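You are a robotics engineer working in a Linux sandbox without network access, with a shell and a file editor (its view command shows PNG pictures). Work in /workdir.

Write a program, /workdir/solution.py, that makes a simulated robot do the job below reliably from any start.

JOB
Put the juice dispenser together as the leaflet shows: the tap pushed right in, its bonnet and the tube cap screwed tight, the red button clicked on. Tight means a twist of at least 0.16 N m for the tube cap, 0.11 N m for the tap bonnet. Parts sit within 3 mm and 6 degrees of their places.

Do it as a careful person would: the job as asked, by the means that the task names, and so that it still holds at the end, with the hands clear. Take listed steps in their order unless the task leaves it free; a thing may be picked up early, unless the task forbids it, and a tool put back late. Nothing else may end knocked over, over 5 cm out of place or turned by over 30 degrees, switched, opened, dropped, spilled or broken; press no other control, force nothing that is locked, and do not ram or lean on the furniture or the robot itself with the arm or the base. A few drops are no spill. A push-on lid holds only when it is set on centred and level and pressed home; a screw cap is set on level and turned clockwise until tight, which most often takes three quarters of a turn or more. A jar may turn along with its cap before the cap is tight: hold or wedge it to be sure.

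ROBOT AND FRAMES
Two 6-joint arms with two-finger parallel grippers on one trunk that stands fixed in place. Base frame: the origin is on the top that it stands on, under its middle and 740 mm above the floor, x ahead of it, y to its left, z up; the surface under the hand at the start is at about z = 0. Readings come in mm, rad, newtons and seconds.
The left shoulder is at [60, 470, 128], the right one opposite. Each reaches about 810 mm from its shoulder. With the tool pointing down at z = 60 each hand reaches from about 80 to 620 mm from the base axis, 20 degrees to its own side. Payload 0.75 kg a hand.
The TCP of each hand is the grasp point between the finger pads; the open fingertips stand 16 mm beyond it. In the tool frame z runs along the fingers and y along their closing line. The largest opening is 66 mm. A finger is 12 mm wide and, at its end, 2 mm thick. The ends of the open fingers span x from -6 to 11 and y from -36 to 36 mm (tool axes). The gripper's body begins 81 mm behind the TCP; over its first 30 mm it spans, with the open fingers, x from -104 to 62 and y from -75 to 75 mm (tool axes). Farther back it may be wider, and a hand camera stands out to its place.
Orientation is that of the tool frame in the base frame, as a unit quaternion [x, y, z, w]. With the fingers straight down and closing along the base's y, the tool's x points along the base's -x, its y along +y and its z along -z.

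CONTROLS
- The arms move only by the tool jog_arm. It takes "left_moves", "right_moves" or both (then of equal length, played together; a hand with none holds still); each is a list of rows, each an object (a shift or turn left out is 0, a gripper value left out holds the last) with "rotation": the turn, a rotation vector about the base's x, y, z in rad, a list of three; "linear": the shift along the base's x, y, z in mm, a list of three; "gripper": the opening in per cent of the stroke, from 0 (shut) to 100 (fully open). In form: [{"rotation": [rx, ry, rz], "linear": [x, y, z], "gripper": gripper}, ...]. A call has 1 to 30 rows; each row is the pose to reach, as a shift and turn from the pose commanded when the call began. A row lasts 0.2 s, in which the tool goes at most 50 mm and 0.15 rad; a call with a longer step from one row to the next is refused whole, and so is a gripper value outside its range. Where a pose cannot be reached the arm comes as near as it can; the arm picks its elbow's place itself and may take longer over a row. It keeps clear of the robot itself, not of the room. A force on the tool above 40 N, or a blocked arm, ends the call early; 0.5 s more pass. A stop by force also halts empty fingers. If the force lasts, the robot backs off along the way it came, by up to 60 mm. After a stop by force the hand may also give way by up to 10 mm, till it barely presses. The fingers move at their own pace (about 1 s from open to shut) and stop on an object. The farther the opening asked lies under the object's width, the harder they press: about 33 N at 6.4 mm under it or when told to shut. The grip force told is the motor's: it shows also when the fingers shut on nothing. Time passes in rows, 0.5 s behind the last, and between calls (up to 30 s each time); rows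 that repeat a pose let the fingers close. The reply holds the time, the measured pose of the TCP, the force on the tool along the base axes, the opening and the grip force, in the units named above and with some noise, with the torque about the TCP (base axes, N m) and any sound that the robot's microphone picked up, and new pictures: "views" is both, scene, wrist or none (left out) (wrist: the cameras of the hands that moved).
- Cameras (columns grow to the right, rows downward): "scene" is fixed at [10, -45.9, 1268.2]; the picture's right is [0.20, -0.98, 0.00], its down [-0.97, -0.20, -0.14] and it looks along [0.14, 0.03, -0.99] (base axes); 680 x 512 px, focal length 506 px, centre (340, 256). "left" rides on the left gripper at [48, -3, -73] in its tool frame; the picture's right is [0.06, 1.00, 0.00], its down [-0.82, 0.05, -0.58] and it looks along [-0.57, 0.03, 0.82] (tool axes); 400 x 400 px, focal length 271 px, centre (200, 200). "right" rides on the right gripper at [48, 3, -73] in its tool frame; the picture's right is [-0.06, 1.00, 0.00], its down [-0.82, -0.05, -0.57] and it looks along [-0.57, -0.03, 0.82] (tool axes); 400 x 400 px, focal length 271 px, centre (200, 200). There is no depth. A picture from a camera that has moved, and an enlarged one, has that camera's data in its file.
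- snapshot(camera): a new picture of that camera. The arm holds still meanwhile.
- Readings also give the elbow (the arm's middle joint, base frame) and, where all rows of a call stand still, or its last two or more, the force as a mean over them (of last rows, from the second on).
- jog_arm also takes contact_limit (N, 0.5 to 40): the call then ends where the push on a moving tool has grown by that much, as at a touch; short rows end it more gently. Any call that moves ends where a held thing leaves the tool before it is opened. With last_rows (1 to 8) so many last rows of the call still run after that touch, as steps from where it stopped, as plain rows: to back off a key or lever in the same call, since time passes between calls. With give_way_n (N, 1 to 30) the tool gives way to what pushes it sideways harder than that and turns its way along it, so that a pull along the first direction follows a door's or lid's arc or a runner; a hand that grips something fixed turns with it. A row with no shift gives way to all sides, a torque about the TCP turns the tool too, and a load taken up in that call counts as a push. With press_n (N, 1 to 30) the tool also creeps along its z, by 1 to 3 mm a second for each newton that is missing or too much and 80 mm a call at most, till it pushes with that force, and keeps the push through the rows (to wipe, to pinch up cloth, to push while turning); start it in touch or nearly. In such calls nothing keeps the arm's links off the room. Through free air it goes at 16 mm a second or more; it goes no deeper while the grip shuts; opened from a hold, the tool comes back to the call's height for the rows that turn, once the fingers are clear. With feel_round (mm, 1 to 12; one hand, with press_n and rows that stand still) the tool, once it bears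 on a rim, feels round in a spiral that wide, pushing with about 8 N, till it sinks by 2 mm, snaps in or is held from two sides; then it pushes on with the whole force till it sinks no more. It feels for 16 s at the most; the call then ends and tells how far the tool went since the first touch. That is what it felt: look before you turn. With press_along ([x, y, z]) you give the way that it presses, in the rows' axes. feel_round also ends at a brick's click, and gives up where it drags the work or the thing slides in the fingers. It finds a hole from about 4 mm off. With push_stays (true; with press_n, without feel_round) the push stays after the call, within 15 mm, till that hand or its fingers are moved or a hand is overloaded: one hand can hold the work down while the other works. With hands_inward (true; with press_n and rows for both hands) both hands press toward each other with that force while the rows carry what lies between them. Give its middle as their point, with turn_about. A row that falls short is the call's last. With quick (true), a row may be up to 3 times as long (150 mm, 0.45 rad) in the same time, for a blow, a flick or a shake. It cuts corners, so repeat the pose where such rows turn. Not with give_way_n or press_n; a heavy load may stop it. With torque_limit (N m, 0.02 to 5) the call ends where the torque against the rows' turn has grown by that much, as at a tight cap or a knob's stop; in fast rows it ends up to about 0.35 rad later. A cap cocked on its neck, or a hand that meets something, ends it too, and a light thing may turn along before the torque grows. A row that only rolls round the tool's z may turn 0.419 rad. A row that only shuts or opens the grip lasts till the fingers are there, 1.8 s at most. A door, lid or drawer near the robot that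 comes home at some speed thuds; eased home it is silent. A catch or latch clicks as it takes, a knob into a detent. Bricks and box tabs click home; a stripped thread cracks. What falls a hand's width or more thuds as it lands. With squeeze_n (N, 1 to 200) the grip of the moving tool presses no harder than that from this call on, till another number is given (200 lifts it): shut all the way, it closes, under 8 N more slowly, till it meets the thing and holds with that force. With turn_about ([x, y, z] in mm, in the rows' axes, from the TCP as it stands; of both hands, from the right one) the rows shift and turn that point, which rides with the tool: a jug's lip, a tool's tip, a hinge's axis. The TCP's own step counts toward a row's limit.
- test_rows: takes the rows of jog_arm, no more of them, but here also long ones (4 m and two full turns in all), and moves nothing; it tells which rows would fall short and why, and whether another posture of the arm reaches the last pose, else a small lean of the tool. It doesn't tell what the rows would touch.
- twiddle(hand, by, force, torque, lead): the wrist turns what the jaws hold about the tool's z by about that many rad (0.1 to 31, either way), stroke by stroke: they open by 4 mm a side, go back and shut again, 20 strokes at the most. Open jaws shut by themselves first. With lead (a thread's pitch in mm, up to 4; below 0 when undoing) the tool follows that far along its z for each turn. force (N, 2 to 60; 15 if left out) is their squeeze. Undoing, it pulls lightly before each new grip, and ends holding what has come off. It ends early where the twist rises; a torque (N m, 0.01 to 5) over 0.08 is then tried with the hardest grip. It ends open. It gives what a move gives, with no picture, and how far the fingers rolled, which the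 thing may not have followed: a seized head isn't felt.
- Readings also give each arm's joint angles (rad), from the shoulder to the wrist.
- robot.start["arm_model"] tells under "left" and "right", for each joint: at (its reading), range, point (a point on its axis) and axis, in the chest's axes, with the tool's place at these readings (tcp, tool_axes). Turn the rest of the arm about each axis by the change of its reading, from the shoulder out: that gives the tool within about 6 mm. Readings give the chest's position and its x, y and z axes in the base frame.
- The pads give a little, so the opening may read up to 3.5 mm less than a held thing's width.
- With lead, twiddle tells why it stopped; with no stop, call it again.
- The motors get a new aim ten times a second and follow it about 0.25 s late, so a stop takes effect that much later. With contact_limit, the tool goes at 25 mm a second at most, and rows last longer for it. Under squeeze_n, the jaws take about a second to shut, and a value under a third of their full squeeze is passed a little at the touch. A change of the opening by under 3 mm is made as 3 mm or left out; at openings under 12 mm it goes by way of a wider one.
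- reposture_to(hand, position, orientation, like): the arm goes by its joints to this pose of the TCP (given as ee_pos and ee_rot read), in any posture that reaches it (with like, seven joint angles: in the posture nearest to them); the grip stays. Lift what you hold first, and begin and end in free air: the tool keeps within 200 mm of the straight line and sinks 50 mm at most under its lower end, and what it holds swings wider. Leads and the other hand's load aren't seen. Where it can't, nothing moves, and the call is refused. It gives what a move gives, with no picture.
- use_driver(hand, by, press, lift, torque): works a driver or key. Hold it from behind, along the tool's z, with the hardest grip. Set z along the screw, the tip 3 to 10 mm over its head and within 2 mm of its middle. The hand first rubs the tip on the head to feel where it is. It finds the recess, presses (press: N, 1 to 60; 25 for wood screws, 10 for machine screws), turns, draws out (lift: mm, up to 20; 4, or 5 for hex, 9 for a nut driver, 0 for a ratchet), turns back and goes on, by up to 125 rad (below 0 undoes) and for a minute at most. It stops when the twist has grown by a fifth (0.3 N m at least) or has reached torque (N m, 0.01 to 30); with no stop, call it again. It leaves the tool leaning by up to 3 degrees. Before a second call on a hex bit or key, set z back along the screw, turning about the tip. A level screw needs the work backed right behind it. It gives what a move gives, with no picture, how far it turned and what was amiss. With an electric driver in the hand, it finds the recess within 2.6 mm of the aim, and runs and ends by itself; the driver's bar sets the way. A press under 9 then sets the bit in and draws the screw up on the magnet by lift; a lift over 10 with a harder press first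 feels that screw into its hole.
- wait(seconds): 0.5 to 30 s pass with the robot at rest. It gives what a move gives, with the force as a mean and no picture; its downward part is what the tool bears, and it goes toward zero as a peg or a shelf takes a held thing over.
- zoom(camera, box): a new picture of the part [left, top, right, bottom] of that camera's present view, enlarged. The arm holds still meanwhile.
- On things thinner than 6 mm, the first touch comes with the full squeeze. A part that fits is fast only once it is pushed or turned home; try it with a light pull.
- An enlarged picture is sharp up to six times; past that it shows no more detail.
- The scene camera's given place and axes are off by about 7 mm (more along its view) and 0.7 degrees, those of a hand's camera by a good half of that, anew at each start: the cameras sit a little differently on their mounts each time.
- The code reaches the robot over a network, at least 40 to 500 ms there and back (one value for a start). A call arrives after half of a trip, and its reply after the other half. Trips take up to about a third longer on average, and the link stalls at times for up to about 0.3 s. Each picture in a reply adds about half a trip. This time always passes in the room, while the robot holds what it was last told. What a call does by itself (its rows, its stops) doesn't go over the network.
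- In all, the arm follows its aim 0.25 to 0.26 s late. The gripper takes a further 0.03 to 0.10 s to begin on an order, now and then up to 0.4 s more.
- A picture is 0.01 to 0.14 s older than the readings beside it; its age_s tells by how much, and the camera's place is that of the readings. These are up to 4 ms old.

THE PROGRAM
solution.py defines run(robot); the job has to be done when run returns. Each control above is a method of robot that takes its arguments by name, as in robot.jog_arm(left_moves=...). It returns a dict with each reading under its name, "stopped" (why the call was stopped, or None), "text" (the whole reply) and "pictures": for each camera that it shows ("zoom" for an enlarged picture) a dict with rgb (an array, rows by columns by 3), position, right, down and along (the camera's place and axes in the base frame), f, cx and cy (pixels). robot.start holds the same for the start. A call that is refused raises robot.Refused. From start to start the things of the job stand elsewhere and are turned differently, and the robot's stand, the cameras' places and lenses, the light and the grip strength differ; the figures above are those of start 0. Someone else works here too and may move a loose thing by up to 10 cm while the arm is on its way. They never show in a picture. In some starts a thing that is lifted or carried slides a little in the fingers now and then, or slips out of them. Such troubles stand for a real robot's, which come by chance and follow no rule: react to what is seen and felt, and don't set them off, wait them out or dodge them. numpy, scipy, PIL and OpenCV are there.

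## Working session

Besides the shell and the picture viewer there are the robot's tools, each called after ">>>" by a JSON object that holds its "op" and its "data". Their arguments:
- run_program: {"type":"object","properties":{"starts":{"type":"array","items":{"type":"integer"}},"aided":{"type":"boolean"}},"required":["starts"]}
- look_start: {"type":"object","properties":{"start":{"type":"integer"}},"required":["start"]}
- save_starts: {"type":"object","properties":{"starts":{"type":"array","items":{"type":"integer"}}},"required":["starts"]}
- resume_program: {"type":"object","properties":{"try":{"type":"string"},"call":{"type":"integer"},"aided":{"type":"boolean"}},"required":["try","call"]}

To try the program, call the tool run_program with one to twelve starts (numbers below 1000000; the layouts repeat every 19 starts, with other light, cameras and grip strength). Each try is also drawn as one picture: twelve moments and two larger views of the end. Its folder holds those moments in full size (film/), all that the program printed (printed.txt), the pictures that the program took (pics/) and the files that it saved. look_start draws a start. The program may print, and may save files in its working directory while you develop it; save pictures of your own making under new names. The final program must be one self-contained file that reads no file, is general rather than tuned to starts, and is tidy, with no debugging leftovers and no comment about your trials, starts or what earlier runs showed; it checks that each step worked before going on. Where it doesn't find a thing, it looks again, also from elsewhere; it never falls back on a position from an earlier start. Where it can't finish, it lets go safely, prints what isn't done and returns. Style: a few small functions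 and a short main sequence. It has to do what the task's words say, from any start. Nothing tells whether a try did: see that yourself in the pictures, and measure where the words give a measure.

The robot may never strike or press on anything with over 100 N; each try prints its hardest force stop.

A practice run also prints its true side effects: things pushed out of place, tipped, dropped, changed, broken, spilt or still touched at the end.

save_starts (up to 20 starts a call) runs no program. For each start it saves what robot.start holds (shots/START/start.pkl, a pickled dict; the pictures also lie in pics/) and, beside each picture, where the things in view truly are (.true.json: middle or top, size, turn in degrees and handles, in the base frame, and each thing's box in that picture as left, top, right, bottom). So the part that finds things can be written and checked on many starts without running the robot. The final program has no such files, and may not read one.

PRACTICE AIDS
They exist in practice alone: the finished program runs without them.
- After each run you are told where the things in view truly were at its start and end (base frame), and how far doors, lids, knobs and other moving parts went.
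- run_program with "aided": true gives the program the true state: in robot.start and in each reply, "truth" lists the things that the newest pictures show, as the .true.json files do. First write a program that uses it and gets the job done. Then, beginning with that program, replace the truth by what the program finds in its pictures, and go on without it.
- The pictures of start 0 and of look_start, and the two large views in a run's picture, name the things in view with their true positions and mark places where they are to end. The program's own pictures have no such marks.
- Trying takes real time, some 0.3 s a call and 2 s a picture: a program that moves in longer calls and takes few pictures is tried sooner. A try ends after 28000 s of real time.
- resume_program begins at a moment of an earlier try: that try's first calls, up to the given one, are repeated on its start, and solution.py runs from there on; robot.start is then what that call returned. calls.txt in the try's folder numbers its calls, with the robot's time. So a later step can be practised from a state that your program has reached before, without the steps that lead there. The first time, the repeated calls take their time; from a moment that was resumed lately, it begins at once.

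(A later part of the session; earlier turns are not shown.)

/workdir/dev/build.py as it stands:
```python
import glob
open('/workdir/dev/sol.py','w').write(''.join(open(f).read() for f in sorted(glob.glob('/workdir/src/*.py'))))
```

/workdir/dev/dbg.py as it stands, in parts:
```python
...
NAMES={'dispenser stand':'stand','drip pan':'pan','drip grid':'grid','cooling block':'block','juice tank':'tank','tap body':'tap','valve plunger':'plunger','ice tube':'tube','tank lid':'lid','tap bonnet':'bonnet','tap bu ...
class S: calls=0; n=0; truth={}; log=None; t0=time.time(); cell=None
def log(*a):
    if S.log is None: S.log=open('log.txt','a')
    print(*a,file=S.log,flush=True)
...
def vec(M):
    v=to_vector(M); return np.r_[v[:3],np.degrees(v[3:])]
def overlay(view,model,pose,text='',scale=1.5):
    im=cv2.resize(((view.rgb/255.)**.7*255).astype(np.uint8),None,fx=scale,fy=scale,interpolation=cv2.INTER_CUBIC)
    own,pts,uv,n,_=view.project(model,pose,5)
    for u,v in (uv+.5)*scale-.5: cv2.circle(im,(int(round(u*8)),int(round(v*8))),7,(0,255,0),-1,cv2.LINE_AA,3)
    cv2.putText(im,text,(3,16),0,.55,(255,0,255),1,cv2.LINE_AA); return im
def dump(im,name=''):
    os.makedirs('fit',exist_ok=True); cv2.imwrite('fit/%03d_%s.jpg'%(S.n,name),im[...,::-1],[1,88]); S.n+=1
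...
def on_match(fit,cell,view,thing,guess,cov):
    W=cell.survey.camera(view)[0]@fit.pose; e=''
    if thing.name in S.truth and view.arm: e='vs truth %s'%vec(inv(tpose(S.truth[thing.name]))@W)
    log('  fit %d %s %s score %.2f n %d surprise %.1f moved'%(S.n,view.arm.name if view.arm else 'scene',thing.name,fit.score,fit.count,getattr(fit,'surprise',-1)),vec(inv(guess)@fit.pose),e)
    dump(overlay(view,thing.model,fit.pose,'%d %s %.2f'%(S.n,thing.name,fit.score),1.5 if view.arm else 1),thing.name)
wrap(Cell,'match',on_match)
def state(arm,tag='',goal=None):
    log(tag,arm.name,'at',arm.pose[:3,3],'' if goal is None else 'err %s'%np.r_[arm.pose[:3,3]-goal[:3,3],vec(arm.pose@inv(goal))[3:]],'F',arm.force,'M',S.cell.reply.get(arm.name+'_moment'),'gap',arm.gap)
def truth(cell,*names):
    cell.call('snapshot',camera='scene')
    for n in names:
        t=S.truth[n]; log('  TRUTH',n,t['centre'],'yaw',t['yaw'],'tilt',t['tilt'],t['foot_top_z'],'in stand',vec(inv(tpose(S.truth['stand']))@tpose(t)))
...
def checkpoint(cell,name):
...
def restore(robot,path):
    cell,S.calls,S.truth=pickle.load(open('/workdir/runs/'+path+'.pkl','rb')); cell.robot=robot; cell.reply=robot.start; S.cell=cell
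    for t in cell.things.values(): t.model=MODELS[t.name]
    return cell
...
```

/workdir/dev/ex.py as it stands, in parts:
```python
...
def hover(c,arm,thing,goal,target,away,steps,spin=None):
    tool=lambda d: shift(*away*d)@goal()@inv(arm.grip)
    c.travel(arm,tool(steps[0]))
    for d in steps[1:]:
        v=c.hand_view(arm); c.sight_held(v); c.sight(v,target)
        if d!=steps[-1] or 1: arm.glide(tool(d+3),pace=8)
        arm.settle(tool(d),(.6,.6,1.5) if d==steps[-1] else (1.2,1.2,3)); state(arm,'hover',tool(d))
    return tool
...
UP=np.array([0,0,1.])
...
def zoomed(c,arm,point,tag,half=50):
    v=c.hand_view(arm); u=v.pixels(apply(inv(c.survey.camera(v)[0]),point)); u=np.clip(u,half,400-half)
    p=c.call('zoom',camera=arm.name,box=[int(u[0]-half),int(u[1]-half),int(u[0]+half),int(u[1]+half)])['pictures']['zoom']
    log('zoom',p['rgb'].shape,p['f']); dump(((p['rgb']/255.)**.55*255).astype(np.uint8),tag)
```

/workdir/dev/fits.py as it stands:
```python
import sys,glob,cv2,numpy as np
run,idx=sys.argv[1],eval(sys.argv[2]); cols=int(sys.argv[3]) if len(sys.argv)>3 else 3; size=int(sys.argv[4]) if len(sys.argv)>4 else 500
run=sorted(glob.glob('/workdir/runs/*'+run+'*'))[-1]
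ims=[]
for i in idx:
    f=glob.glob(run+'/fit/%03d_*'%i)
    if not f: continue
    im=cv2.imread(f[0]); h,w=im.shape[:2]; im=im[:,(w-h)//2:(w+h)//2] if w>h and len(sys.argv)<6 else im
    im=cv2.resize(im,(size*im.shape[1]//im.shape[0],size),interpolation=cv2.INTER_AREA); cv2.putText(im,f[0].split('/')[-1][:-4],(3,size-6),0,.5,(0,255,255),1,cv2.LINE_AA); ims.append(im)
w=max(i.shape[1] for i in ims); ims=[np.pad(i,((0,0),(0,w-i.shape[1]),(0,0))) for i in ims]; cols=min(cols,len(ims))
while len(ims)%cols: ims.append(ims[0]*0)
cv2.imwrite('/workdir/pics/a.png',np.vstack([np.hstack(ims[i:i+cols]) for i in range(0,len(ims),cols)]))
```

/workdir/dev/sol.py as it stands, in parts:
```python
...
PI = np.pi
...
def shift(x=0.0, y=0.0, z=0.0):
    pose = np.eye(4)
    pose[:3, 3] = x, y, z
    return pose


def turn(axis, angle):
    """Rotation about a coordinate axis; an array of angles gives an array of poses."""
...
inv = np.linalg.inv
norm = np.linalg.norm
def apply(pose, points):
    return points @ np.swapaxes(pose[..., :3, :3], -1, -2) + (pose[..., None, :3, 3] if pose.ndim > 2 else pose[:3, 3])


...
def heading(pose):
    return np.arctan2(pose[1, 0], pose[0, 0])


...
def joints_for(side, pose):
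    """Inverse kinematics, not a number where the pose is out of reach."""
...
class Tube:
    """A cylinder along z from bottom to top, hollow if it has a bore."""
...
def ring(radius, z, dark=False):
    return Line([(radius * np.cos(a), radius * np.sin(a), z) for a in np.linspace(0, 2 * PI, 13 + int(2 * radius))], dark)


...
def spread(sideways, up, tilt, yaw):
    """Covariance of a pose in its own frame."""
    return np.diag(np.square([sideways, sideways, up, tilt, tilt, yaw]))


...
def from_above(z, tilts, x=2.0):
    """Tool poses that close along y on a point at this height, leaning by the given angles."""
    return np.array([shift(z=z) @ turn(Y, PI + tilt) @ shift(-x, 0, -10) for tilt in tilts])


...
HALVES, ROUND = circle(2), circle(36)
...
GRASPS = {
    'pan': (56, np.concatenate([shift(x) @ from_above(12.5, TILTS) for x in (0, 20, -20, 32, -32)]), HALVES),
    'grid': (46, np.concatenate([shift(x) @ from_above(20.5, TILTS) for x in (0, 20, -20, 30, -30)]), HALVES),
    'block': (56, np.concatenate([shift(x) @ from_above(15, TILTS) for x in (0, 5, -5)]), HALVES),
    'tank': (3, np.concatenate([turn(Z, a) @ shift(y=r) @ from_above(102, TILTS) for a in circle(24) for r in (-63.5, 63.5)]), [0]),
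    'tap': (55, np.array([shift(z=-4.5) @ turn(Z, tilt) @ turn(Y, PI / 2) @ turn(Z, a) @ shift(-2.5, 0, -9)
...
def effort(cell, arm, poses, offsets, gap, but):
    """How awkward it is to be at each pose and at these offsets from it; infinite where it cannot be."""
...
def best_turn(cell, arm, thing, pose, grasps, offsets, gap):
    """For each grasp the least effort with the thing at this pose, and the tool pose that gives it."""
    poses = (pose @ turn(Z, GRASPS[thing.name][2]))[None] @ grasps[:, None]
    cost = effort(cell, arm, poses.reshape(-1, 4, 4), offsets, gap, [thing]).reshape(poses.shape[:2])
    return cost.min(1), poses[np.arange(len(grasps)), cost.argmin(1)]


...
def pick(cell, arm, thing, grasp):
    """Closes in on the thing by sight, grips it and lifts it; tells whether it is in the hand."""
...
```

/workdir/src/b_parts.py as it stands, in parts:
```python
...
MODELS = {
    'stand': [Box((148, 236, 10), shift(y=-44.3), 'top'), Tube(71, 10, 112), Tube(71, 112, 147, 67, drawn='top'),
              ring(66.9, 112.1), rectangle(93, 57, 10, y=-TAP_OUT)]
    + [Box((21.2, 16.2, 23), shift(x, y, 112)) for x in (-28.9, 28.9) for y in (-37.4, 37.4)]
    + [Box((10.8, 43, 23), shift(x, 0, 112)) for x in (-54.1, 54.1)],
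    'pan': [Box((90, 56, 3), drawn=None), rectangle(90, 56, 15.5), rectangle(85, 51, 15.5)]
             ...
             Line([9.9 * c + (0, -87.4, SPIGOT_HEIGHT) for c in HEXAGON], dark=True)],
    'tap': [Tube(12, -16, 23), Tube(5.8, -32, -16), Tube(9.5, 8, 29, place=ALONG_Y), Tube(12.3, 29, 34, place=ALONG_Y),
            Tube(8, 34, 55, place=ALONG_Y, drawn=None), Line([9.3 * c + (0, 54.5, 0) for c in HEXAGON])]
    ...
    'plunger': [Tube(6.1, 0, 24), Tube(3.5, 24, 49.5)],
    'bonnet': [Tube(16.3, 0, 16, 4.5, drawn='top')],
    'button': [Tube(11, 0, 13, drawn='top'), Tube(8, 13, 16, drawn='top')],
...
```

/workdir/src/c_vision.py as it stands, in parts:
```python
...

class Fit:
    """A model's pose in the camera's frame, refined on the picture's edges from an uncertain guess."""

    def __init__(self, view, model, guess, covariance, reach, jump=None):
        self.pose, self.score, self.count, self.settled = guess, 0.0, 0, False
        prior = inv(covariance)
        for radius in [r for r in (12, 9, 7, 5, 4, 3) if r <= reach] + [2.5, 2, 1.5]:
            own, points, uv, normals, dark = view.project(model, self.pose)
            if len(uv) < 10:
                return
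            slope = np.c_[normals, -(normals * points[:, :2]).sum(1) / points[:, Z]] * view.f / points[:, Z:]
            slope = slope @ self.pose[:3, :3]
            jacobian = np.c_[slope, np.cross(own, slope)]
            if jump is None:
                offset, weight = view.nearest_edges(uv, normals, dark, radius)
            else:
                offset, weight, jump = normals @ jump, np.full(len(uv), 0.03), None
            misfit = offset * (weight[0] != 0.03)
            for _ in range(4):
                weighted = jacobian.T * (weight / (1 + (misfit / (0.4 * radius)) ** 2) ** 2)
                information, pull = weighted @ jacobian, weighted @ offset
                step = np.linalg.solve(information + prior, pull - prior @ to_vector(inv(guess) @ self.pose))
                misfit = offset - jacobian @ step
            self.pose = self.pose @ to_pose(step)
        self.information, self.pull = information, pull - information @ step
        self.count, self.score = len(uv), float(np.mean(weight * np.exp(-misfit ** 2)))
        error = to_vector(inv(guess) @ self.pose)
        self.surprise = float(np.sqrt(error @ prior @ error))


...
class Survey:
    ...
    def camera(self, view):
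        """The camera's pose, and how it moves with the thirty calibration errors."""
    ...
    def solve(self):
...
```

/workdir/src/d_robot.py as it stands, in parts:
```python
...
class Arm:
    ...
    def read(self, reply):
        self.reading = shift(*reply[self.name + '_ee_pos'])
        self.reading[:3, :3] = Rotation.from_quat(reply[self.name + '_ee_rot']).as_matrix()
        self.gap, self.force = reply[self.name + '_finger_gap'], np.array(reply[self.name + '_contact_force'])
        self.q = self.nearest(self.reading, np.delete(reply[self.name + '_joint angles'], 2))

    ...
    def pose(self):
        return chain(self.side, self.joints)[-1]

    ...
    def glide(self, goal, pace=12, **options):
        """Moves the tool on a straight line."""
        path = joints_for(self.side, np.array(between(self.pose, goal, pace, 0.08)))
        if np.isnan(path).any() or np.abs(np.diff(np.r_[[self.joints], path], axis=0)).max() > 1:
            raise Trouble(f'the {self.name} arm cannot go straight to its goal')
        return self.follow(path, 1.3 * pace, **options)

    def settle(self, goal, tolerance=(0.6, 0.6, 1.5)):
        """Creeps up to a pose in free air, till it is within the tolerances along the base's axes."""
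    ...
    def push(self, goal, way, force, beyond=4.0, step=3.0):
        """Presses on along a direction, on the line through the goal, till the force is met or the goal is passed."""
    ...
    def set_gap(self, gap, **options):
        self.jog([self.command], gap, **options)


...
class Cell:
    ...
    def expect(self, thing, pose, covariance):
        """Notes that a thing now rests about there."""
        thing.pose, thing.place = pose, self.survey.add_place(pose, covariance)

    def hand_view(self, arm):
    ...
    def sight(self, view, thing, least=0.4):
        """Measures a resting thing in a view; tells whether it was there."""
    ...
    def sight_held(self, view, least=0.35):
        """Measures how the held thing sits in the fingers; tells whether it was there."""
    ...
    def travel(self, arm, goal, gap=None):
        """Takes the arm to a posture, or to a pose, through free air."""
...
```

```bash
cd /workdir; cat $(ls -d runs/* | tail -1)/log.txt;  python3 dev/fits.py 027 "range(0,6)" 3 520
```

```text
zoom (400, 400, 3) 1083.9
zoom (400, 400, 3) 1354.8
short -5.106501882366928
pushed right at [142.7  -7.7 192. ] err [-2.2 -0.1 -5.1  0.8 -0.2  0.6] F [ 0.9 10.4  5.1] M [-0.21, -0.11, -0.02] gap 5.5
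  TRUTH plunger [137.0, -3.0, 165.0] yaw 161.0 tilt 3 [139.0, 190.0] in stand [   2.  -123.9  140.    -0.    -0.   -96. ]
  TRUTH tap [161.0, -8.0, 144.0] yaw -102.0 tilt 7 [112.0, 176.0] in stand [   1.8 -121.4  148.3    0.     0.     1. ]
zoom (400, 400, 3) 1083.9
open right at [142.3  -7.6 192.1]  F [ 0.4 -1.7 -1.7] M [0.12, 0.01, -0.07] gap 19.5
  TRUTH plunger [140.0, -3.0, 173.0] yaw 170.0 tilt 2 [148.0, 198.0] in stand [   1.3 -121.   148.     0.     0.   -87. ]
  TRUTH tap [162.0, -7.0, 150.0] yaw -103.0 tilt 2 [122.0, 179.0] in stand [   0.2 -120.6  154.3    0.     0.     0. ]
zoom (400, 400, 3) 1083.9
zoom (400, 400, 3) 1354.8
CHECKPOINT plunger call 342
```

View /workdir/pics/a.png

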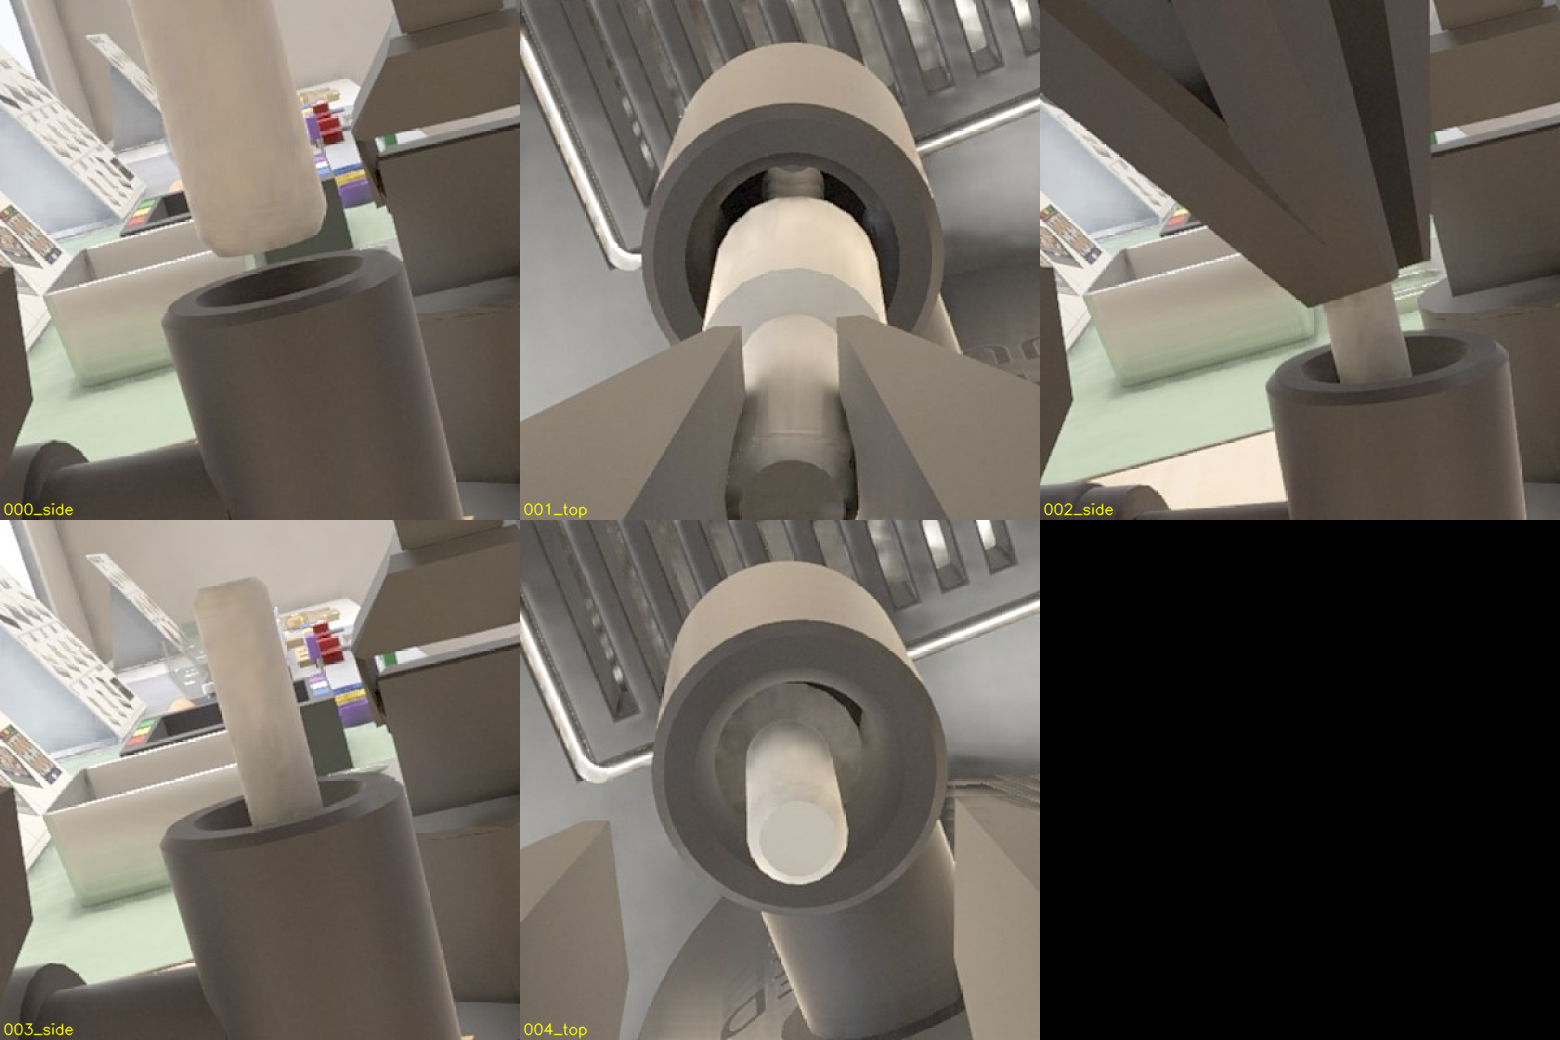

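```bash
cd /workdir; python3 - <<'E'
s=open('src/b_parts.py').read()
s=s.replace("'tap': [Tube(12, -16, 23),","'tap': [Tube(12, -16, 22.5), ring(8.3, 23),")
open('src/b_parts.py','w').write(s)
E
(cd dev; python3 build.py)
cat >> dev/ex.py <<'E'
def brace(c,arm,force=12):
    tank=c.things['tank']; G=GRASPS['tank'][1]; G=G[G[:,1,3]>45]
    P=tank.pose@G; cost=effort(c,arm,P,[shift(z=25),shift(z=50)],25,[tank])+np.arccos(-P[:,2,2])*.5-0.02*G[:,1,3]+1.5*(G[:,1,2])
    g=G[cost.argmin()]; log('brace',cost.min(),vec(g))
    c.travel(arm,shift(z=45)@tank.pose@g,25); c.sight(c.hand_view(arm),tank); arm.glide(tank.pose@g); arm.settle(tank.pose@g,(1,1,3)); arm.set_gap(0)
    state(arm,'pinched'); f0=arm.force[2]; arm.push(arm.pose,-UP,force+f0,6,4); state(arm,'braced'); log('lag',arm.command[:3,3]-arm.pose[:3,3])
E
cat > solution.py <<'E'
import sys; sys.path.insert(0,'/workdir/dev')
from ex import *
def run(robot):
    c=restore(robot,'027_start16/plunger'); T=c.things; st=T['stand']; tap=T['tap']; tank=T['tank']; L,R=c.arms; pl=T['plunger']; bo=T['bonnet']
    R.glide(shift(z=30)@R.pose)
    c.expect(pl,tap.pose@shift(z=-6.3),spread(1.5,1,.03,.01))
    goal0=lambda: tap.pose@shift(z=23)
    G=from_above(9,[0],0); poses=(goal0()@turn(Z,ROUND))@G[0]
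    cost=effort(c,R,poses,[shift(z=35)],40,[bo]); log('turns',np.round(cost,1)); log('xdir',np.round((inv(tap.pose)@poses)[:,1,0],1)); log('j6',np.round(joints_for(-1,poses)[:,5],1))
    cost,P=best_turn(c,R,bo,bo.pose,G,[shift(z=60)],55); g=inv(bo.pose)@P[0]
    log(pick(c,R,bo,g)); log('grip',vec(R.grip@g)); zoomed(c,R,apply(bo.pose,np.array([0,0,10.])),'bonnet',70)
    brace(c,L); truth(c,'tank','tap')
    checkpoint(c,'braced')
E
```

```text
(no output)
```

>>> {"op": "resume_program", "data": {"try": "runs/027_start16", "call": 342, "aided": true}}

```text
start 16: the program ran to its end; ended at 615 s after 37 calls; force stops 0; side effects: jd tank is still touched; jd bonnet is still touched; picture: runs/028_start16/film.png
truly, at the start (base frame, mm): dispenser stand middle [215.0, -18.0, 74.0], turned -103.0 degrees; drip pan middle [481.0, 12.0, 8.0], turned -77.0 degrees; drip grid middle [195.0, 154.0, 11.0], turned 150.0 degrees; cooling block middle [174.0, 347.0, 11.0], turned -171.0 degrees; juice tank middle [375.0, 314.0, 60.0], turned -27.0 degrees; tap body middle [367.0, -488.0, 12.0], turned 29.0 degrees; valve plunger middle [135.0, -342.0, 35.0], turned -112.0 degrees; ice tube middle [467.0, -103.0, 60.0], turned -118.0 degrees; tank lid middle [360.0, -320.0, 24.0], turned -101.0 degrees; tap bonnet middle [168.0, -184.0, 8.0], turned 80.0 degrees; tap button middle [185.0, -425.0, 8.0], turned -87.0 degrees; tube cap middle [336.0, -194.0, 8.0], turned -1.0 degrees; tap holder middle [167.0, -317.0, 14.0], turned -112.0 degrees; leaflet middle [565.0, -388.0, 133.0], turned -90.0 degrees
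truly, at the end (base frame, mm): dispenser stand middle [215.0, -19.0, 74.0], turned -103.0 degrees; drip pan middle [141.0, 0.0, 14.0], turned -103.0 degrees; drip grid middle [141.0, -1.0, 21.0], turned 77.0 degrees; cooling block middle [259.0, -29.0, 123.0], turned -103.0 degrees; juice tank middle [250.0, -21.0, 200.0], turned -109.0 degrees; tap body middle [163.0, 5.0, 159.0], turned -109.0 degrees; valve plunger middle [143.0, 15.0, 182.0], turned 156.0 degrees; ice tube middle [467.0, -103.0, 60.0], turned -118.0 degrees; tank lid middle [360.0, -320.0, 24.0], turned -101.0 degrees; tap bonnet middle [169.0, -182.0, 49.0], turned 84.0 degrees; tube cap middle [336.0, -194.0, 8.0], turned -1.0 degrees; tap holder middle [167.0, -316.0, 14.0], turned -112.0 degrees; leaflet middle [565.0, -388.0, 133.0], turned -90.0 degrees
checkpoint braced 379
```

```bash
cd /workdir; cat $(ls -d runs/* | tail -1)/log.txt;  python3 dev/fits.py 028 "range(0,6)" 3 520
```

```text
turns [inf inf 2.2 1.6 1.3 1.2 1.1 0.9 1.  0.9 0.9 0.8 0.6 0.8 1.1 1.2 1.1 0.7 0.5 0.7 1.2 inf inf 1.3 0.9 0.9 0.9 inf 1.3 1.3 1.1 inf 1.4 inf 2.1 2.2]
xdir [-0.  -0.2 -0.3 -0.5 -0.6 -0.8 -0.9 -0.9 -1.  -1.  -1.  -0.9 -0.9 -0.8 -0.6 -0.5 -0.3 -0.2 -0.   0.2  0.3  0.5  0.6  0.8  0.9  0.9  1.   1.   1.   0.9  0.9  0.8  0.6  0.5  0.3  0.2]
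j6 [-3.1  3.   2.8  2.6  2.5  2.3  2.1  1.9  1.8  1.6  1.4  1.2  1.1  0.9  0.7  0.5  0.4  0.2  0.  -0.2 -0.3 -0.5 -0.7 -0.9 -1.  -1.2 -1.4 -1.5 -1.7 -1.9 -2.1 -2.2 -2.4 -2.6 -2.8 -2.9]
  fit 0 right bonnet score 0.66 n 65 surprise 0.6 moved [ 0.3 -4.8 -0.  -0.   0.   0. ] vs truth [-0.9 -2.6 -0.  -0.   0.   0. ]
  fit 1 right bonnet score 0.61 n 83 surprise 0.8 moved [ 0.1 -0.3  0.6  0.   0.  -0. ] vs truth [-0.8 -2.8  0.6  0.   0.  -0. ]
  fit 2 right bonnet score 0.67 n 58 surprise 1.5 moved [ 1.7  0.8 -0.7 -0.4  1.7  0. ] vs truth [-0.9 -2.2 -1.3 -0.2  1.7 -3.9]
True
grip [-2.5 -0.8  1.6 -0.2  1.6  0.3]
zoom (400, 400, 3) 774.2
brace -0.704340350319156 [ -8.   63.5 108.4 169.1  -0.   61.6]
  fit 4 left tank score 0.84 n 105 surprise 0.9 moved [0.1 0.9 0.1 0.1 0.  0. ] vs truth [1.7 2.2 0.4 0.2 0.5 0.7]
pinched left at [324.5 -39.3 246.8]  F [ 0.4 -2.7  2.6] M [0.03, 0.05, 0.16] gap 4.6
braced left at [326.4 -38.  246.9]  F [ 5.3 -6.2 17.2] M [0.7, 0.21, 0.0] gap 4.6
lag [ 2.3 -6.9 -9.1]
  TRUTH tank [250.0, -21.0, 200.0] yaw -109.0 tilt 5 [133.0, 268.0] in stand [ -4.7   1.5 140.    0.    0.   -6. ]
  TRUTH tap [163.0, 5.0, 159.0] yaw -109.0 tilt 4 [130.0, 188.0] in stand [ -14.  -122.2  163.3    0.     0.    -6. ]
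CHECKPOINT braced call 379
```

View /workdir/pics/a.png

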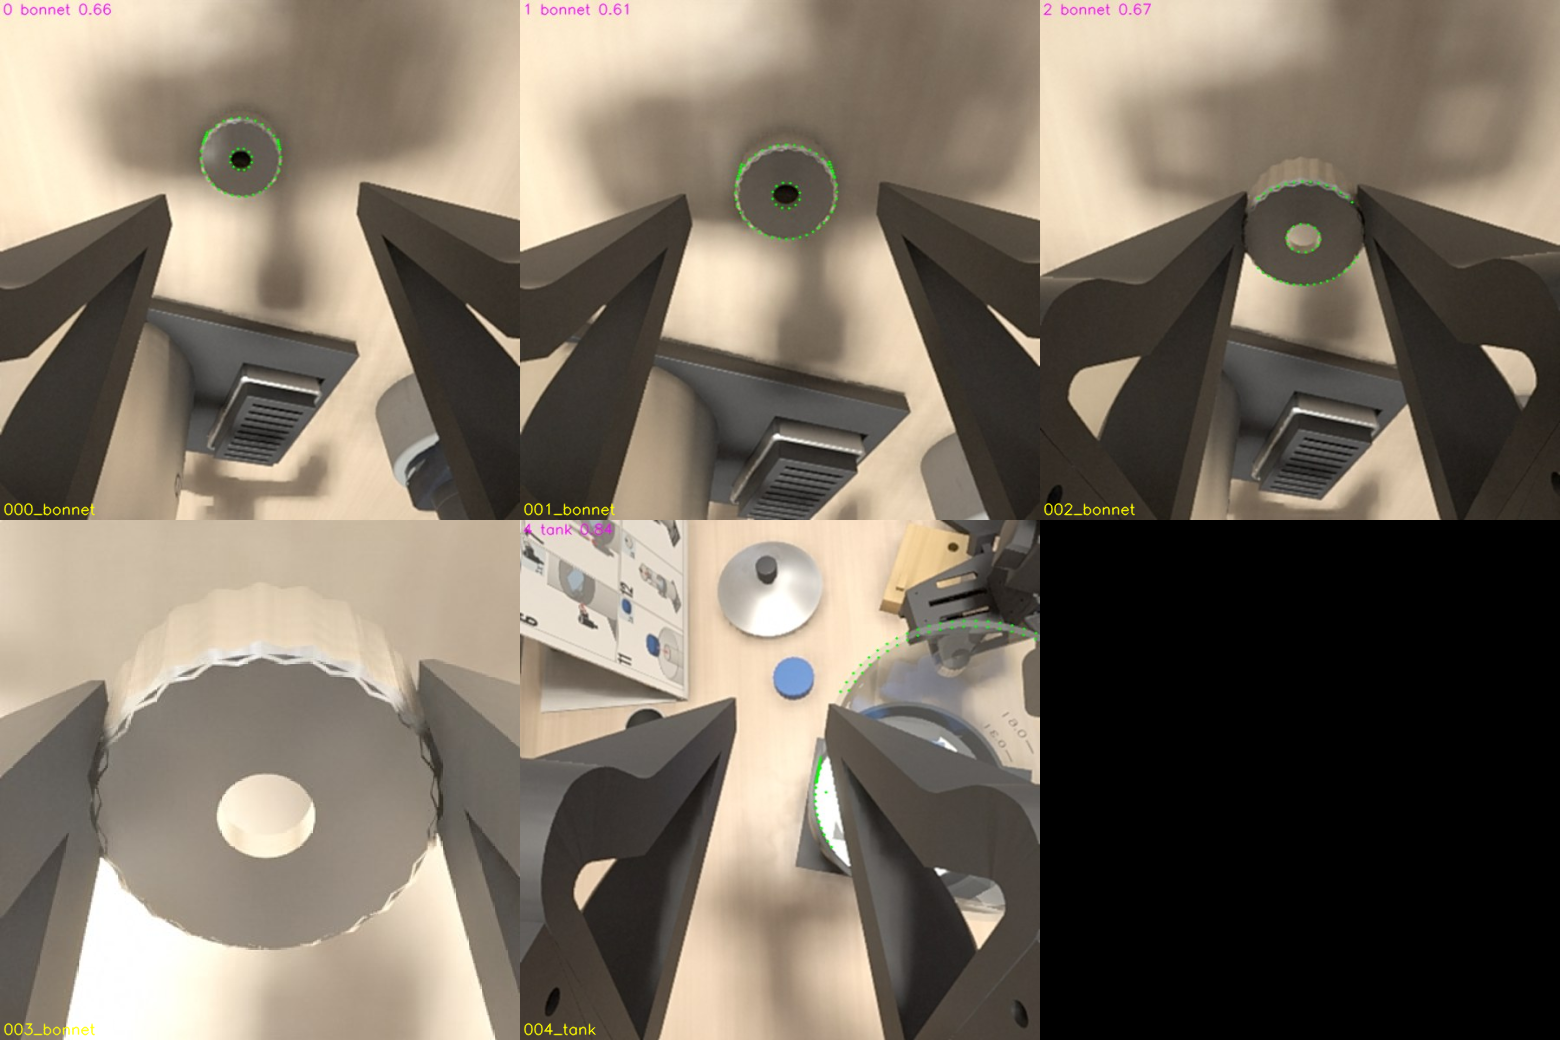

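```bash
cd /workdir; python3 - <<'E'
s=open('dev/ex.py').read()
s=s.replace("state(arm,'pinched'); f0=arm.force[2]; arm.push(arm.pose,-UP,force+f0,6,4); state(arm,'braced'); log('lag',arm.command[:3,3]-arm.pose[:3,3])","state(arm,'pinched',tank.pose@g); truth(c,'tank'); arm.jog([shift(z=-force)@arm.command]); state(arm,'braced',tank.pose@g)").replace("force=12","force=3")
open('dev/ex.py','w').write(s)
E
cat > solution.py <<'E'
import sys; sys.path.insert(0,'/workdir/dev')
from ex import *
def run(robot):
    c=restore(robot,'027_start16/plunger'); T=c.things; st=T['stand']; tap=T['tap']; tank=T['tank']; L,R=c.arms; pl=T['plunger']; bo=T['bonnet']
    R.glide(shift(z=30)@R.pose)
    c.expect(pl,tap.pose@shift(z=-6.3),spread(1.5,1,.03,.01))
    G=from_above(9,[0],0)
    cost,P=best_turn(c,R,bo,bo.pose,G,[shift(z=60)],55); g=inv(bo.pose)@P[0]
    log(pick(c,R,bo,g)); log('grip',vec(R.grip@g))
    brace(c,L); truth(c,'tank','tap')
    c.expect(tap,tap.pose,spread(2,1.5,.01,.02))
    spin=turn(Z,ROUND[11])@G[0]@inv(g)
    goal=lambda: tap.pose@shift(z=23)@spin
    tool=hover(c,R,bo,goal,tap,UP,(45,26,22)); truth(c,'bonnet','plunger','tap')
    zoomed(c,R,apply(bo.pose,np.array([0,0,0.])),'bonnet',70)
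    checkpoint(c,'bohover')
    R.glide(tool(2),pace=3,free=False); state(R,'at 2',tool(0)); truth(c,'bonnet','plunger','tap')
    log('short',R.push(tool(0),-UP,R.force[2]+5,12,2)); state(R,'pushed',tool(0)); truth(c,'bonnet','plunger','tap','tank')
    zoomed(c,R,apply(bo.pose,np.array([0,0,0.])),'bonnet',70)
    checkpoint(c,'boset')
E
```

```text
(no output)
```

>>> {"op": "resume_program", "data": {"try": "runs/027_start16", "call": 342, "aided": true}}

```text
start 16: the program ran to its end; ended at 635 s after 51 calls; force stops 0; side effects: jd tank is still touched; jd bonnet is still touched; picture: runs/029_start16/film.png
truly, at the start (base frame, mm): dispenser stand middle [215.0, -18.0, 74.0], turned -103.0 degrees; drip pan middle [481.0, 12.0, 8.0], turned -77.0 degrees; drip grid middle [195.0, 154.0, 11.0], turned 150.0 degrees; cooling block middle [174.0, 347.0, 11.0], turned -171.0 degrees; juice tank middle [375.0, 314.0, 60.0], turned -27.0 degrees; tap body middle [367.0, -488.0, 12.0], turned 29.0 degrees; valve plunger middle [135.0, -342.0, 35.0], turned -112.0 degrees; ice tube middle [467.0, -103.0, 60.0], turned -118.0 degrees; tank lid middle [360.0, -320.0, 24.0], turned -101.0 degrees; tap bonnet middle [168.0, -184.0, 8.0], turned 80.0 degrees; tap button middle [185.0, -425.0, 8.0], turned -87.0 degrees; tube cap middle [336.0, -194.0, 8.0], turned -1.0 degrees; tap holder middle [167.0, -317.0, 14.0], turned -112.0 degrees; leaflet middle [565.0, -388.0, 133.0], turned -90.0 degrees
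truly, at the end (base frame, mm): dispenser stand middle [215.0, -19.0, 74.0], turned -103.0 degrees; drip pan middle [141.0, 0.0, 14.0], turned -103.0 degrees; drip grid middle [141.0, -1.0, 21.0], turned 77.0 degrees; cooling block middle [259.0, -29.0, 123.0], turned -103.0 degrees; juice tank middle [250.0, -20.0, 200.0], turned -110.0 degrees; tap body middle [165.0, 7.0, 155.0], turned -110.0 degrees; valve plunger middle [145.0, 17.0, 177.0], turned 169.0 degrees; ice tube middle [467.0, -103.0, 60.0], turned -118.0 degrees; tank lid middle [360.0, -320.0, 24.0], turned -101.0 degrees; tap bonnet middle [137.0, -5.0, 190.0], turned -9.0 degrees; tube cap middle [336.0, -194.0, 8.0], turned -1.0 degrees; tap holder middle [167.0, -316.0, 14.0], turned -112.0 degrees
checkpoint bohover 378
checkpoint boset 393
```

```bash
cd /workdir; cat $(ls -d runs/* | tail -1)/log.txt;  python3 dev/fits.py 029 "range(4,10)" 3 520
```

```text
  fit 0 right bonnet score 0.65 n 66 surprise 0.6 moved [ 0.3 -4.8  0.1 -0.   0.   0. ] vs truth [-0.9 -2.6  0.1 -0.   0.   0. ]
  fit 1 right bonnet score 0.64 n 83 surprise 0.8 moved [ 0.1 -0.2  0.6  0.   0.  -0. ] vs truth [-0.7 -2.7  0.6  0.   0.  -0. ]
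  fit 2 right bonnet score 0.68 n 57 surprise 2.1 moved [ 2.   1.1 -0.8 -0.9  3.   0. ] vs truth [-0.2 -2.2 -2.  -0.9  3.  -2.1]
True
grip [-3.4 -0.6  2.  -0.2  3.1  0.1]
brace -0.704340350319156 [ -8.   63.5 108.4 169.1  -0.   61.6]
  fit 3 left tank score 0.79 n 110 surprise 0.7 moved [0.2 0.7 0.2 0.1 0.  0. ] vs truth [1.8 2.  0.4 0.1 0.4 0.7]
pinched left at [327.6 -35.5 246.9] err [ 2.9  2.7  3.  -0.2  0.2  0.9] F [ 2.4 -5.4  3.1] M [0.0, 0.02, 0.15] gap 4.5
  TRUTH tank [251.0, -19.0, 202.0] yaw -109.0 tilt 6 [133.0, 270.0] in stand [ -6.9   2.  142.    0.    0.   -6. ]
braced left at [327.6 -35.3 247. ] err [ 2.9  2.9  3.1 -0.3  0.1  1. ] F [ 5.8 -8.3  6.8] M [0.41, 0.09, -0.04] gap 4.5
  TRUTH tank [252.0, -19.0, 202.0] yaw -109.0 tilt 6 [133.0, 270.0] in stand [ -7.1   3.  142.    0.    0.   -6. ]
  TRUTH tap [165.0, 6.0, 160.0] yaw -109.0 tilt 6 [131.0, 189.0] in stand [ -15.4 -120.5  164.3    0.     0.    -6. ]
  fit 4 right bonnet score 0.67 n 59 surprise 0.5 moved [ 0.7  0.2 -0.3  0.4 -0.5 -0. ] vs truth [ 6.1 -1.1 -2.   1.6 -2.4 -1.9]
  fit 5 right tap score 0.22 n 96 surprise 4.1 moved [-5.5 -7.  -0.7  0.1 -0.  -0.5] vs truth [ 14.5  -1.8 -11.3   0.7   0.7   7.4]
hover right at [138.8  -7.3 222.5] err [-0.1 -0.4 -1.4 -0.5 -0.2 -0.2] F [ 1.2 11.4  4.1] M [-0.2, -0.04, -0.04] gap 31.0
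  fit 6 right bonnet score 0.63 n 58 surprise 0.7 moved [ 0.   0.  -0.2 -0.2 -1.4  0. ] vs truth [ 5.6 -1.6 -1.9 -0.1 -2.4 -2.4]
  fit 7 right tap score 0.25 n 67 surprise 0.5 moved [ 0.3  0.1  0.4 -0.3 -0.  -0. ] vs truth [ 19.3   6.  -10.1   0.3   0.6   7.8]
hover right at [139.   -6.7 221.3] err [-0.3  0.5  1.1 -0.1 -0.1  0.1] F [ 2.  11.2  3.5] M [-0.17, -0.04, 0.01] gap 31.0
  TRUTH bonnet [138.0, -5.0, 210.0] yaw -9.0 tilt 2 [201.0, 219.0] in stand [   3.7 -122.5  202.     0.     0.    94. ]
  TRUTH plunger [145.0, 15.0, 183.0] yaw 170.0 tilt 6 [157.0, 209.0] in stand [ -17.4 -120.2  158.     0.     0.   -87. ]
  TRUTH tap [165.0, 6.0, 160.0] yaw -109.0 tilt 6 [131.0, 189.0] in stand [ -15.4 -120.5  164.3    0.     0.    -6. ]
zoom (400, 400, 3) 774.2
CHECKPOINT bohover call 378
at 2 right at [138.8  -6.8 205.2] err [-0.6  0.3  7.   0.9  0.2  0. ] F [ 1.7 11.   5.4] M [-0.1, -0.06, 0.0] gap 31.0
  TRUTH bonnet [137.0, -4.0, 194.0] yaw -9.0 tilt 3 [185.0, 203.0] in stand [   2.9 -123.7  186.     0.     0.    94. ]
  TRUTH plunger [145.0, 16.0, 180.0] yaw 170.0 tilt 6 [155.0, 206.0] in stand [ -18.4 -120.4  155.     0.     0.   -87. ]
  TRUTH tap [165.0, 6.0, 158.0] yaw -109.0 tilt 6 [128.0, 187.0] in stand [ -15.4 -120.5  162.3    0.     0.    -6. ]
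short 2.76691109262174
pushed right at [138.6  -6.8 200.9] err [-0.8  0.4  2.8  0.8 -0.  -0.1] F [-1.1  0.5 11.7] M [-0.06, 0.04, -0.01] gap 31.0
  TRUTH bonnet [137.0, -5.0, 190.0] yaw -9.0 tilt 3 [181.0, 199.0] in stand [   3.9 -123.5  182.     0.     0.    94. ]
  TRUTH plunger [145.0, 17.0, 177.0] yaw 169.0 tilt 6 [151.0, 202.0] in stand [ -19.3 -120.6  152.     0.     0.   -88. ]
  TRUTH tap [165.0, 7.0, 155.0] yaw -110.0 tilt 6 [124.0, 185.0] in stand [ -16.8 -120.7  159.3    0.     0.    -7. ]
  TRUTH tank [250.0, -20.0, 200.0] yaw -110.0 tilt 5 [133.0, 267.0] in stand [ -5.5   1.2 140.    0.    0.   -7. ]
zoom (400, 400, 3) 774.2
CHECKPOINT boset call 393
```

View /workdir/pics/a.png

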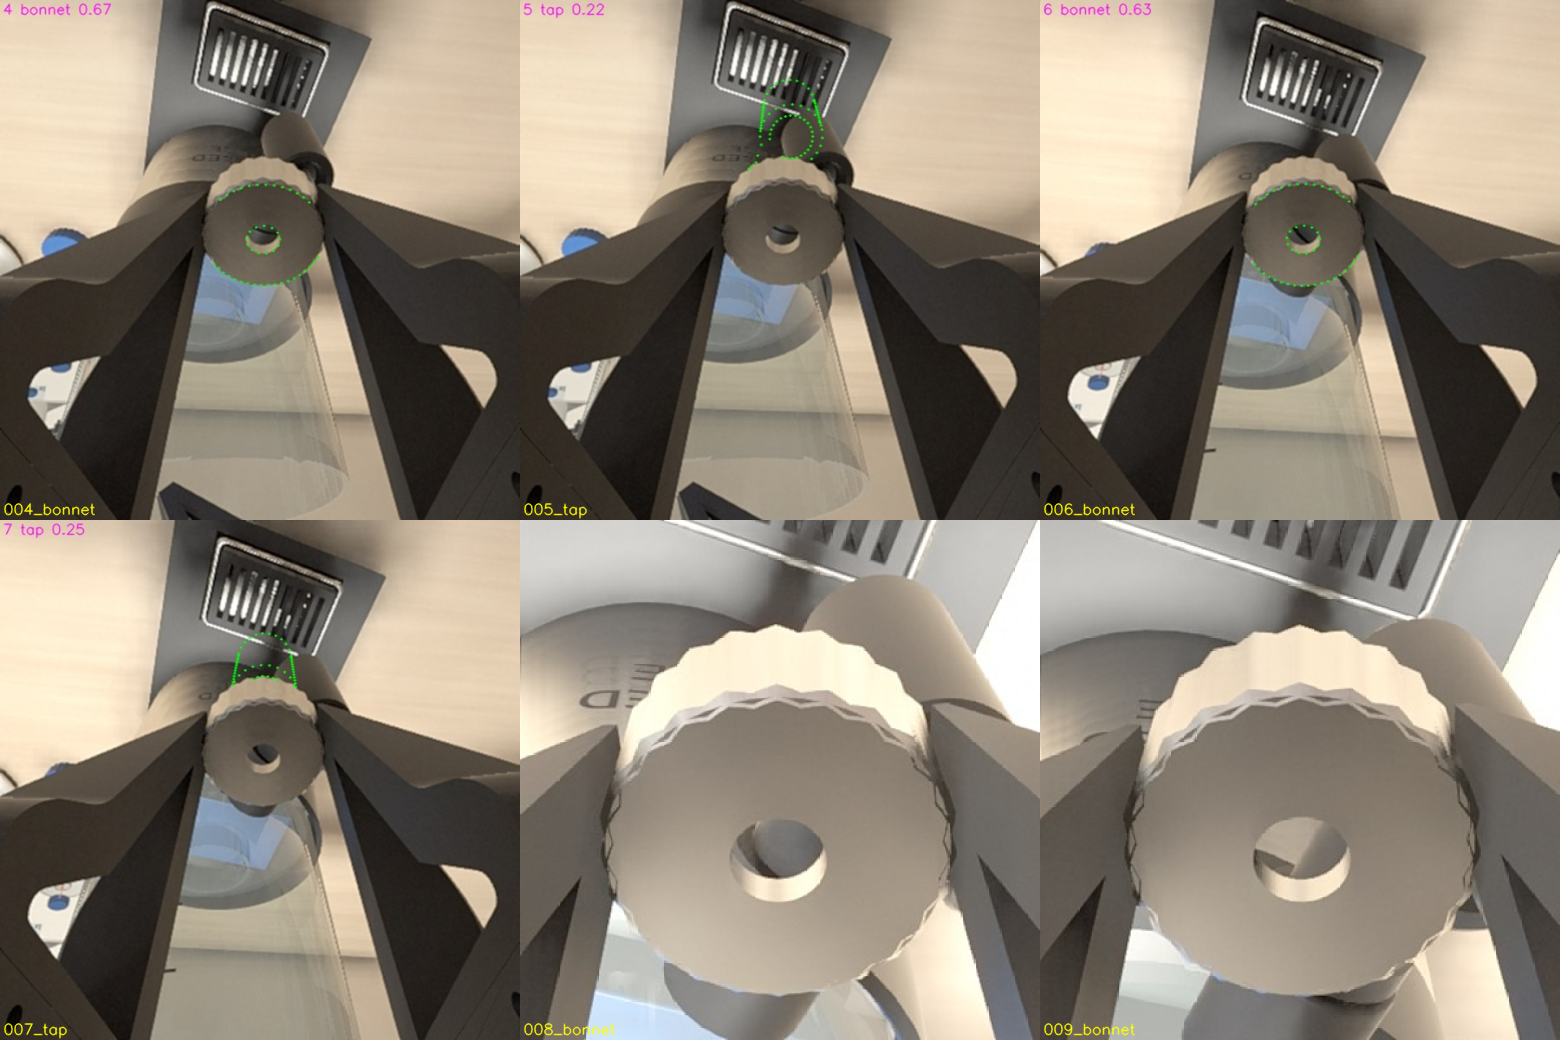

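```bash
cd /workdir; python3 - <<'E'
s=open('dev/ex.py').read()
a=s.index('def brace')
s=s[:a]+'''def brace(c,arm,force=6):
    tank=c.things['tank']
    G=np.array([turn(Z,a)@shift(0,63.5,120)@turn(Z,b)@turn(X,l)@turn(Y,PI)@shift(-3,0,-16) for a in np.radians([0,15,-15,30,-30]) for b in(PI/2,-PI/2) for l in np.radians(range(-50,51,10))])
    P=tank.pose@G; cost=effort(c,arm,P,[shift(z=20),shift(z=40)],0,[tank])+np.arccos(-P[:,2,2])*.7-0.02*(G@[3,0,16,1])[:,1]
    g=G[cost.argmin()]; log('brace',cost.min(),vec(g))
    c.travel(arm,shift(z=35)@tank.pose@g,0); c.sight(c.hand_view(arm),tank); arm.glide(shift(z=8)@tank.pose@g); arm.settle(shift(z=5)@tank.pose@g,(1,1,2))
    arm.glide(tank.pose@g,pace=3,free=False); state(arm,'touch',tank.pose@g); f0=arm.force[2]
    log('short',arm.push(tank.pose@g,-UP,force+f0,6,2)); state(arm,'braced',tank.pose@g); log('lag',arm.command[:3,3]-arm.pose[:3,3])
'''
open('dev/ex.py','w').write(s)
s=open('src/c_vision.py').read()
s=s.replace('''            misfit = offset * (weight[0] != 0.03)
''','''            misfit = offset * (weight[0] != 0.03)
            depth = np.r_[own.mean(0) - inv(self.pose)[:3, 3], 0, 0, 0] * SIZE_ERROR / norm(own.std(0))
''')
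s=s.replace('''                information, pull = weighted @ jacobian, weighted @ offset
''','''                damped = np.linalg.solve(np.eye(6) + weighted @ jacobian @ np.outer(depth, depth), weighted)
                information, pull = damped @ jacobian, damped @ offset
''')
s=s.replace('''class Fit:''','''SIZE_ERROR = 0.2


class Fit:''')
open('src/c_vision.py','w').write(s)
s=open('src/b_parts.py').read()
s=s.replace("'bonnet': [Tube(16.3, 0, 16, 4.5, drawn='top')]","'bonnet': [Tube(15.9, 0, 15.4), ring(4.5, 16)]")
open('src/b_parts.py','w').write(s)
s=open('dev/dbg.py').read()
s=s.replace("    dump(overlay(view,thing.model","""    os.makedirs('fit',exist_ok=True); pickle.dump(dict(name=thing.name,rgb=view.rgb,f=view.f,centre=view.centre,mask=view.mask.astype(bool),blockers=[(next(n for n in MODELS if MODELS[n] is m),p) for m,p in view.blockers],guess=guess,cov=cov,pose=fit.pose,camera=cell.survey.camera(view)[0],truth=S.truth.get(thing.name),held=bool(view.arm and view.arm.held is thing)),open('fit/p%03d_%s.pkl'%(S.n,thing.name),'wb')) if S.keep else 0
    dump(overlay(view,thing.model""").replace("class S: ","class S: keep=True; ")
open('dev/dbg.py','w').write(s)
E
(cd dev; python3 build.py)
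cat > solution.py <<'E'
import sys; sys.path.insert(0,'/workdir/dev')
from ex import *
def run(robot):
    c=restore(robot,'027_start16/plunger'); T=c.things; st=T['stand']; tap=T['tap']; tank=T['tank']; L,R=c.arms; pl=T['plunger']; bo=T['bonnet']
    R.glide(shift(z=30)@R.pose)
    c.expect(pl,tap.pose@shift(z=-6.3),spread(1.5,1,.03,.01))
    G=from_above(9,[0],0)
    cost,P=best_turn(c,R,bo,bo.pose,G,[shift(z=60)],55); g=inv(bo.pose)@P[0]
    log(pick(c,R,bo,g)); log('grip',vec(R.grip@g))
    brace(c,L); truth(c,'tank','tap')
    c.expect(tap,tap.pose,spread(2,1,.01,.02))
    spin=turn(Z,ROUND[11])@G[0]@inv(g)
    goal=lambda: shift(*tap.pose[:3,3])@turn(Z,heading(tap.pose))@shift(z=23)@spin
    tool=lambda d,b=0: shift(z=d)@goal()@inv(R.grip)@shift(-b)
    c.travel(R,tool(40,35))
    for d,b in((40,35),(26,22),(24,0)):
        R.glide(tool(d,b)); v=c.hand_view(R); c.sight_held(v); c.sight(v,tap); c.sight(v,pl)
    R.settle(tool(23)); state(R,'hover',tool(23))
    truth(c,'bonnet','plunger','tap')
    checkpoint(c,'bohover')
    R.glide(tool(2),pace=3,free=False); state(R,'at 2',tool(0)); truth(c,'bonnet','plunger','tap')
    log('short',R.push(tool(0),-UP,R.force[2]+5,12,2)); state(R,'pushed',tool(0)); truth(c,'bonnet','plunger','tap','tank')
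    zoomed(c,R,apply(bo.pose,np.array([0,0,0.])),'bonnet',70)
    checkpoint(c,'boset')
E
```

```text
(no output)
```

>>> {"op": "resume_program", "data": {"try": "runs/027_start16", "call": 342, "aided": true}}

```text
start 16: the program ran to its end; ended at 639 s after 53 calls; force stops 0; side effects: jd tank is still touched; jd bonnet is still touched; picture: runs/030_start16/film.png
truly, at the start (base frame, mm): dispenser stand middle [215.0, -18.0, 74.0], turned -103.0 degrees; drip pan middle [481.0, 12.0, 8.0], turned -77.0 degrees; drip grid middle [195.0, 154.0, 11.0], turned 150.0 degrees; cooling block middle [174.0, 347.0, 11.0], turned -171.0 degrees; juice tank middle [375.0, 314.0, 60.0], turned -27.0 degrees; tap body middle [367.0, -488.0, 12.0], turned 29.0 degrees; valve plunger middle [135.0, -342.0, 35.0], turned -112.0 degrees; ice tube middle [467.0, -103.0, 60.0], turned -118.0 degrees; tank lid middle [360.0, -320.0, 24.0], turned -101.0 degrees; tap bonnet middle [168.0, -184.0, 8.0], turned 80.0 degrees; tap button middle [185.0, -425.0, 8.0], turned -87.0 degrees; tube cap middle [336.0, -194.0, 8.0], turned -1.0 degrees; tap holder middle [167.0, -317.0, 14.0], turned -112.0 degrees; leaflet middle [565.0, -388.0, 133.0], turned -90.0 degrees
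truly, at the end (base frame, mm): dispenser stand middle [215.0, -19.0, 74.0], turned -103.0 degrees; drip pan middle [141.0, 0.0, 14.0], turned -103.0 degrees; drip grid middle [141.0, -1.0, 21.0], turned 77.0 degrees; cooling block middle [259.0, -29.0, 123.0], turned -103.0 degrees; juice tank middle [246.0, -27.0, 195.0], turned -102.0 degrees; tap body middle [157.0, -8.0, 150.0], turned -102.0 degrees; valve plunger middle [133.0, -4.0, 173.0], turned 168.0 degrees; ice tube middle [467.0, -103.0, 60.0], turned -118.0 degrees; tank lid middle [360.0, -320.0, 24.0], turned -101.0 degrees; tap bonnet middle [151.0, 2.0, 186.0], turned -8.0 degrees; tube cap middle [336.0, -194.0, 8.0], turned -1.0 degrees; tap holder middle [167.0, -316.0, 14.0], turned -112.0 degrees
checkpoint bohover 387
checkpoint boset 395
```

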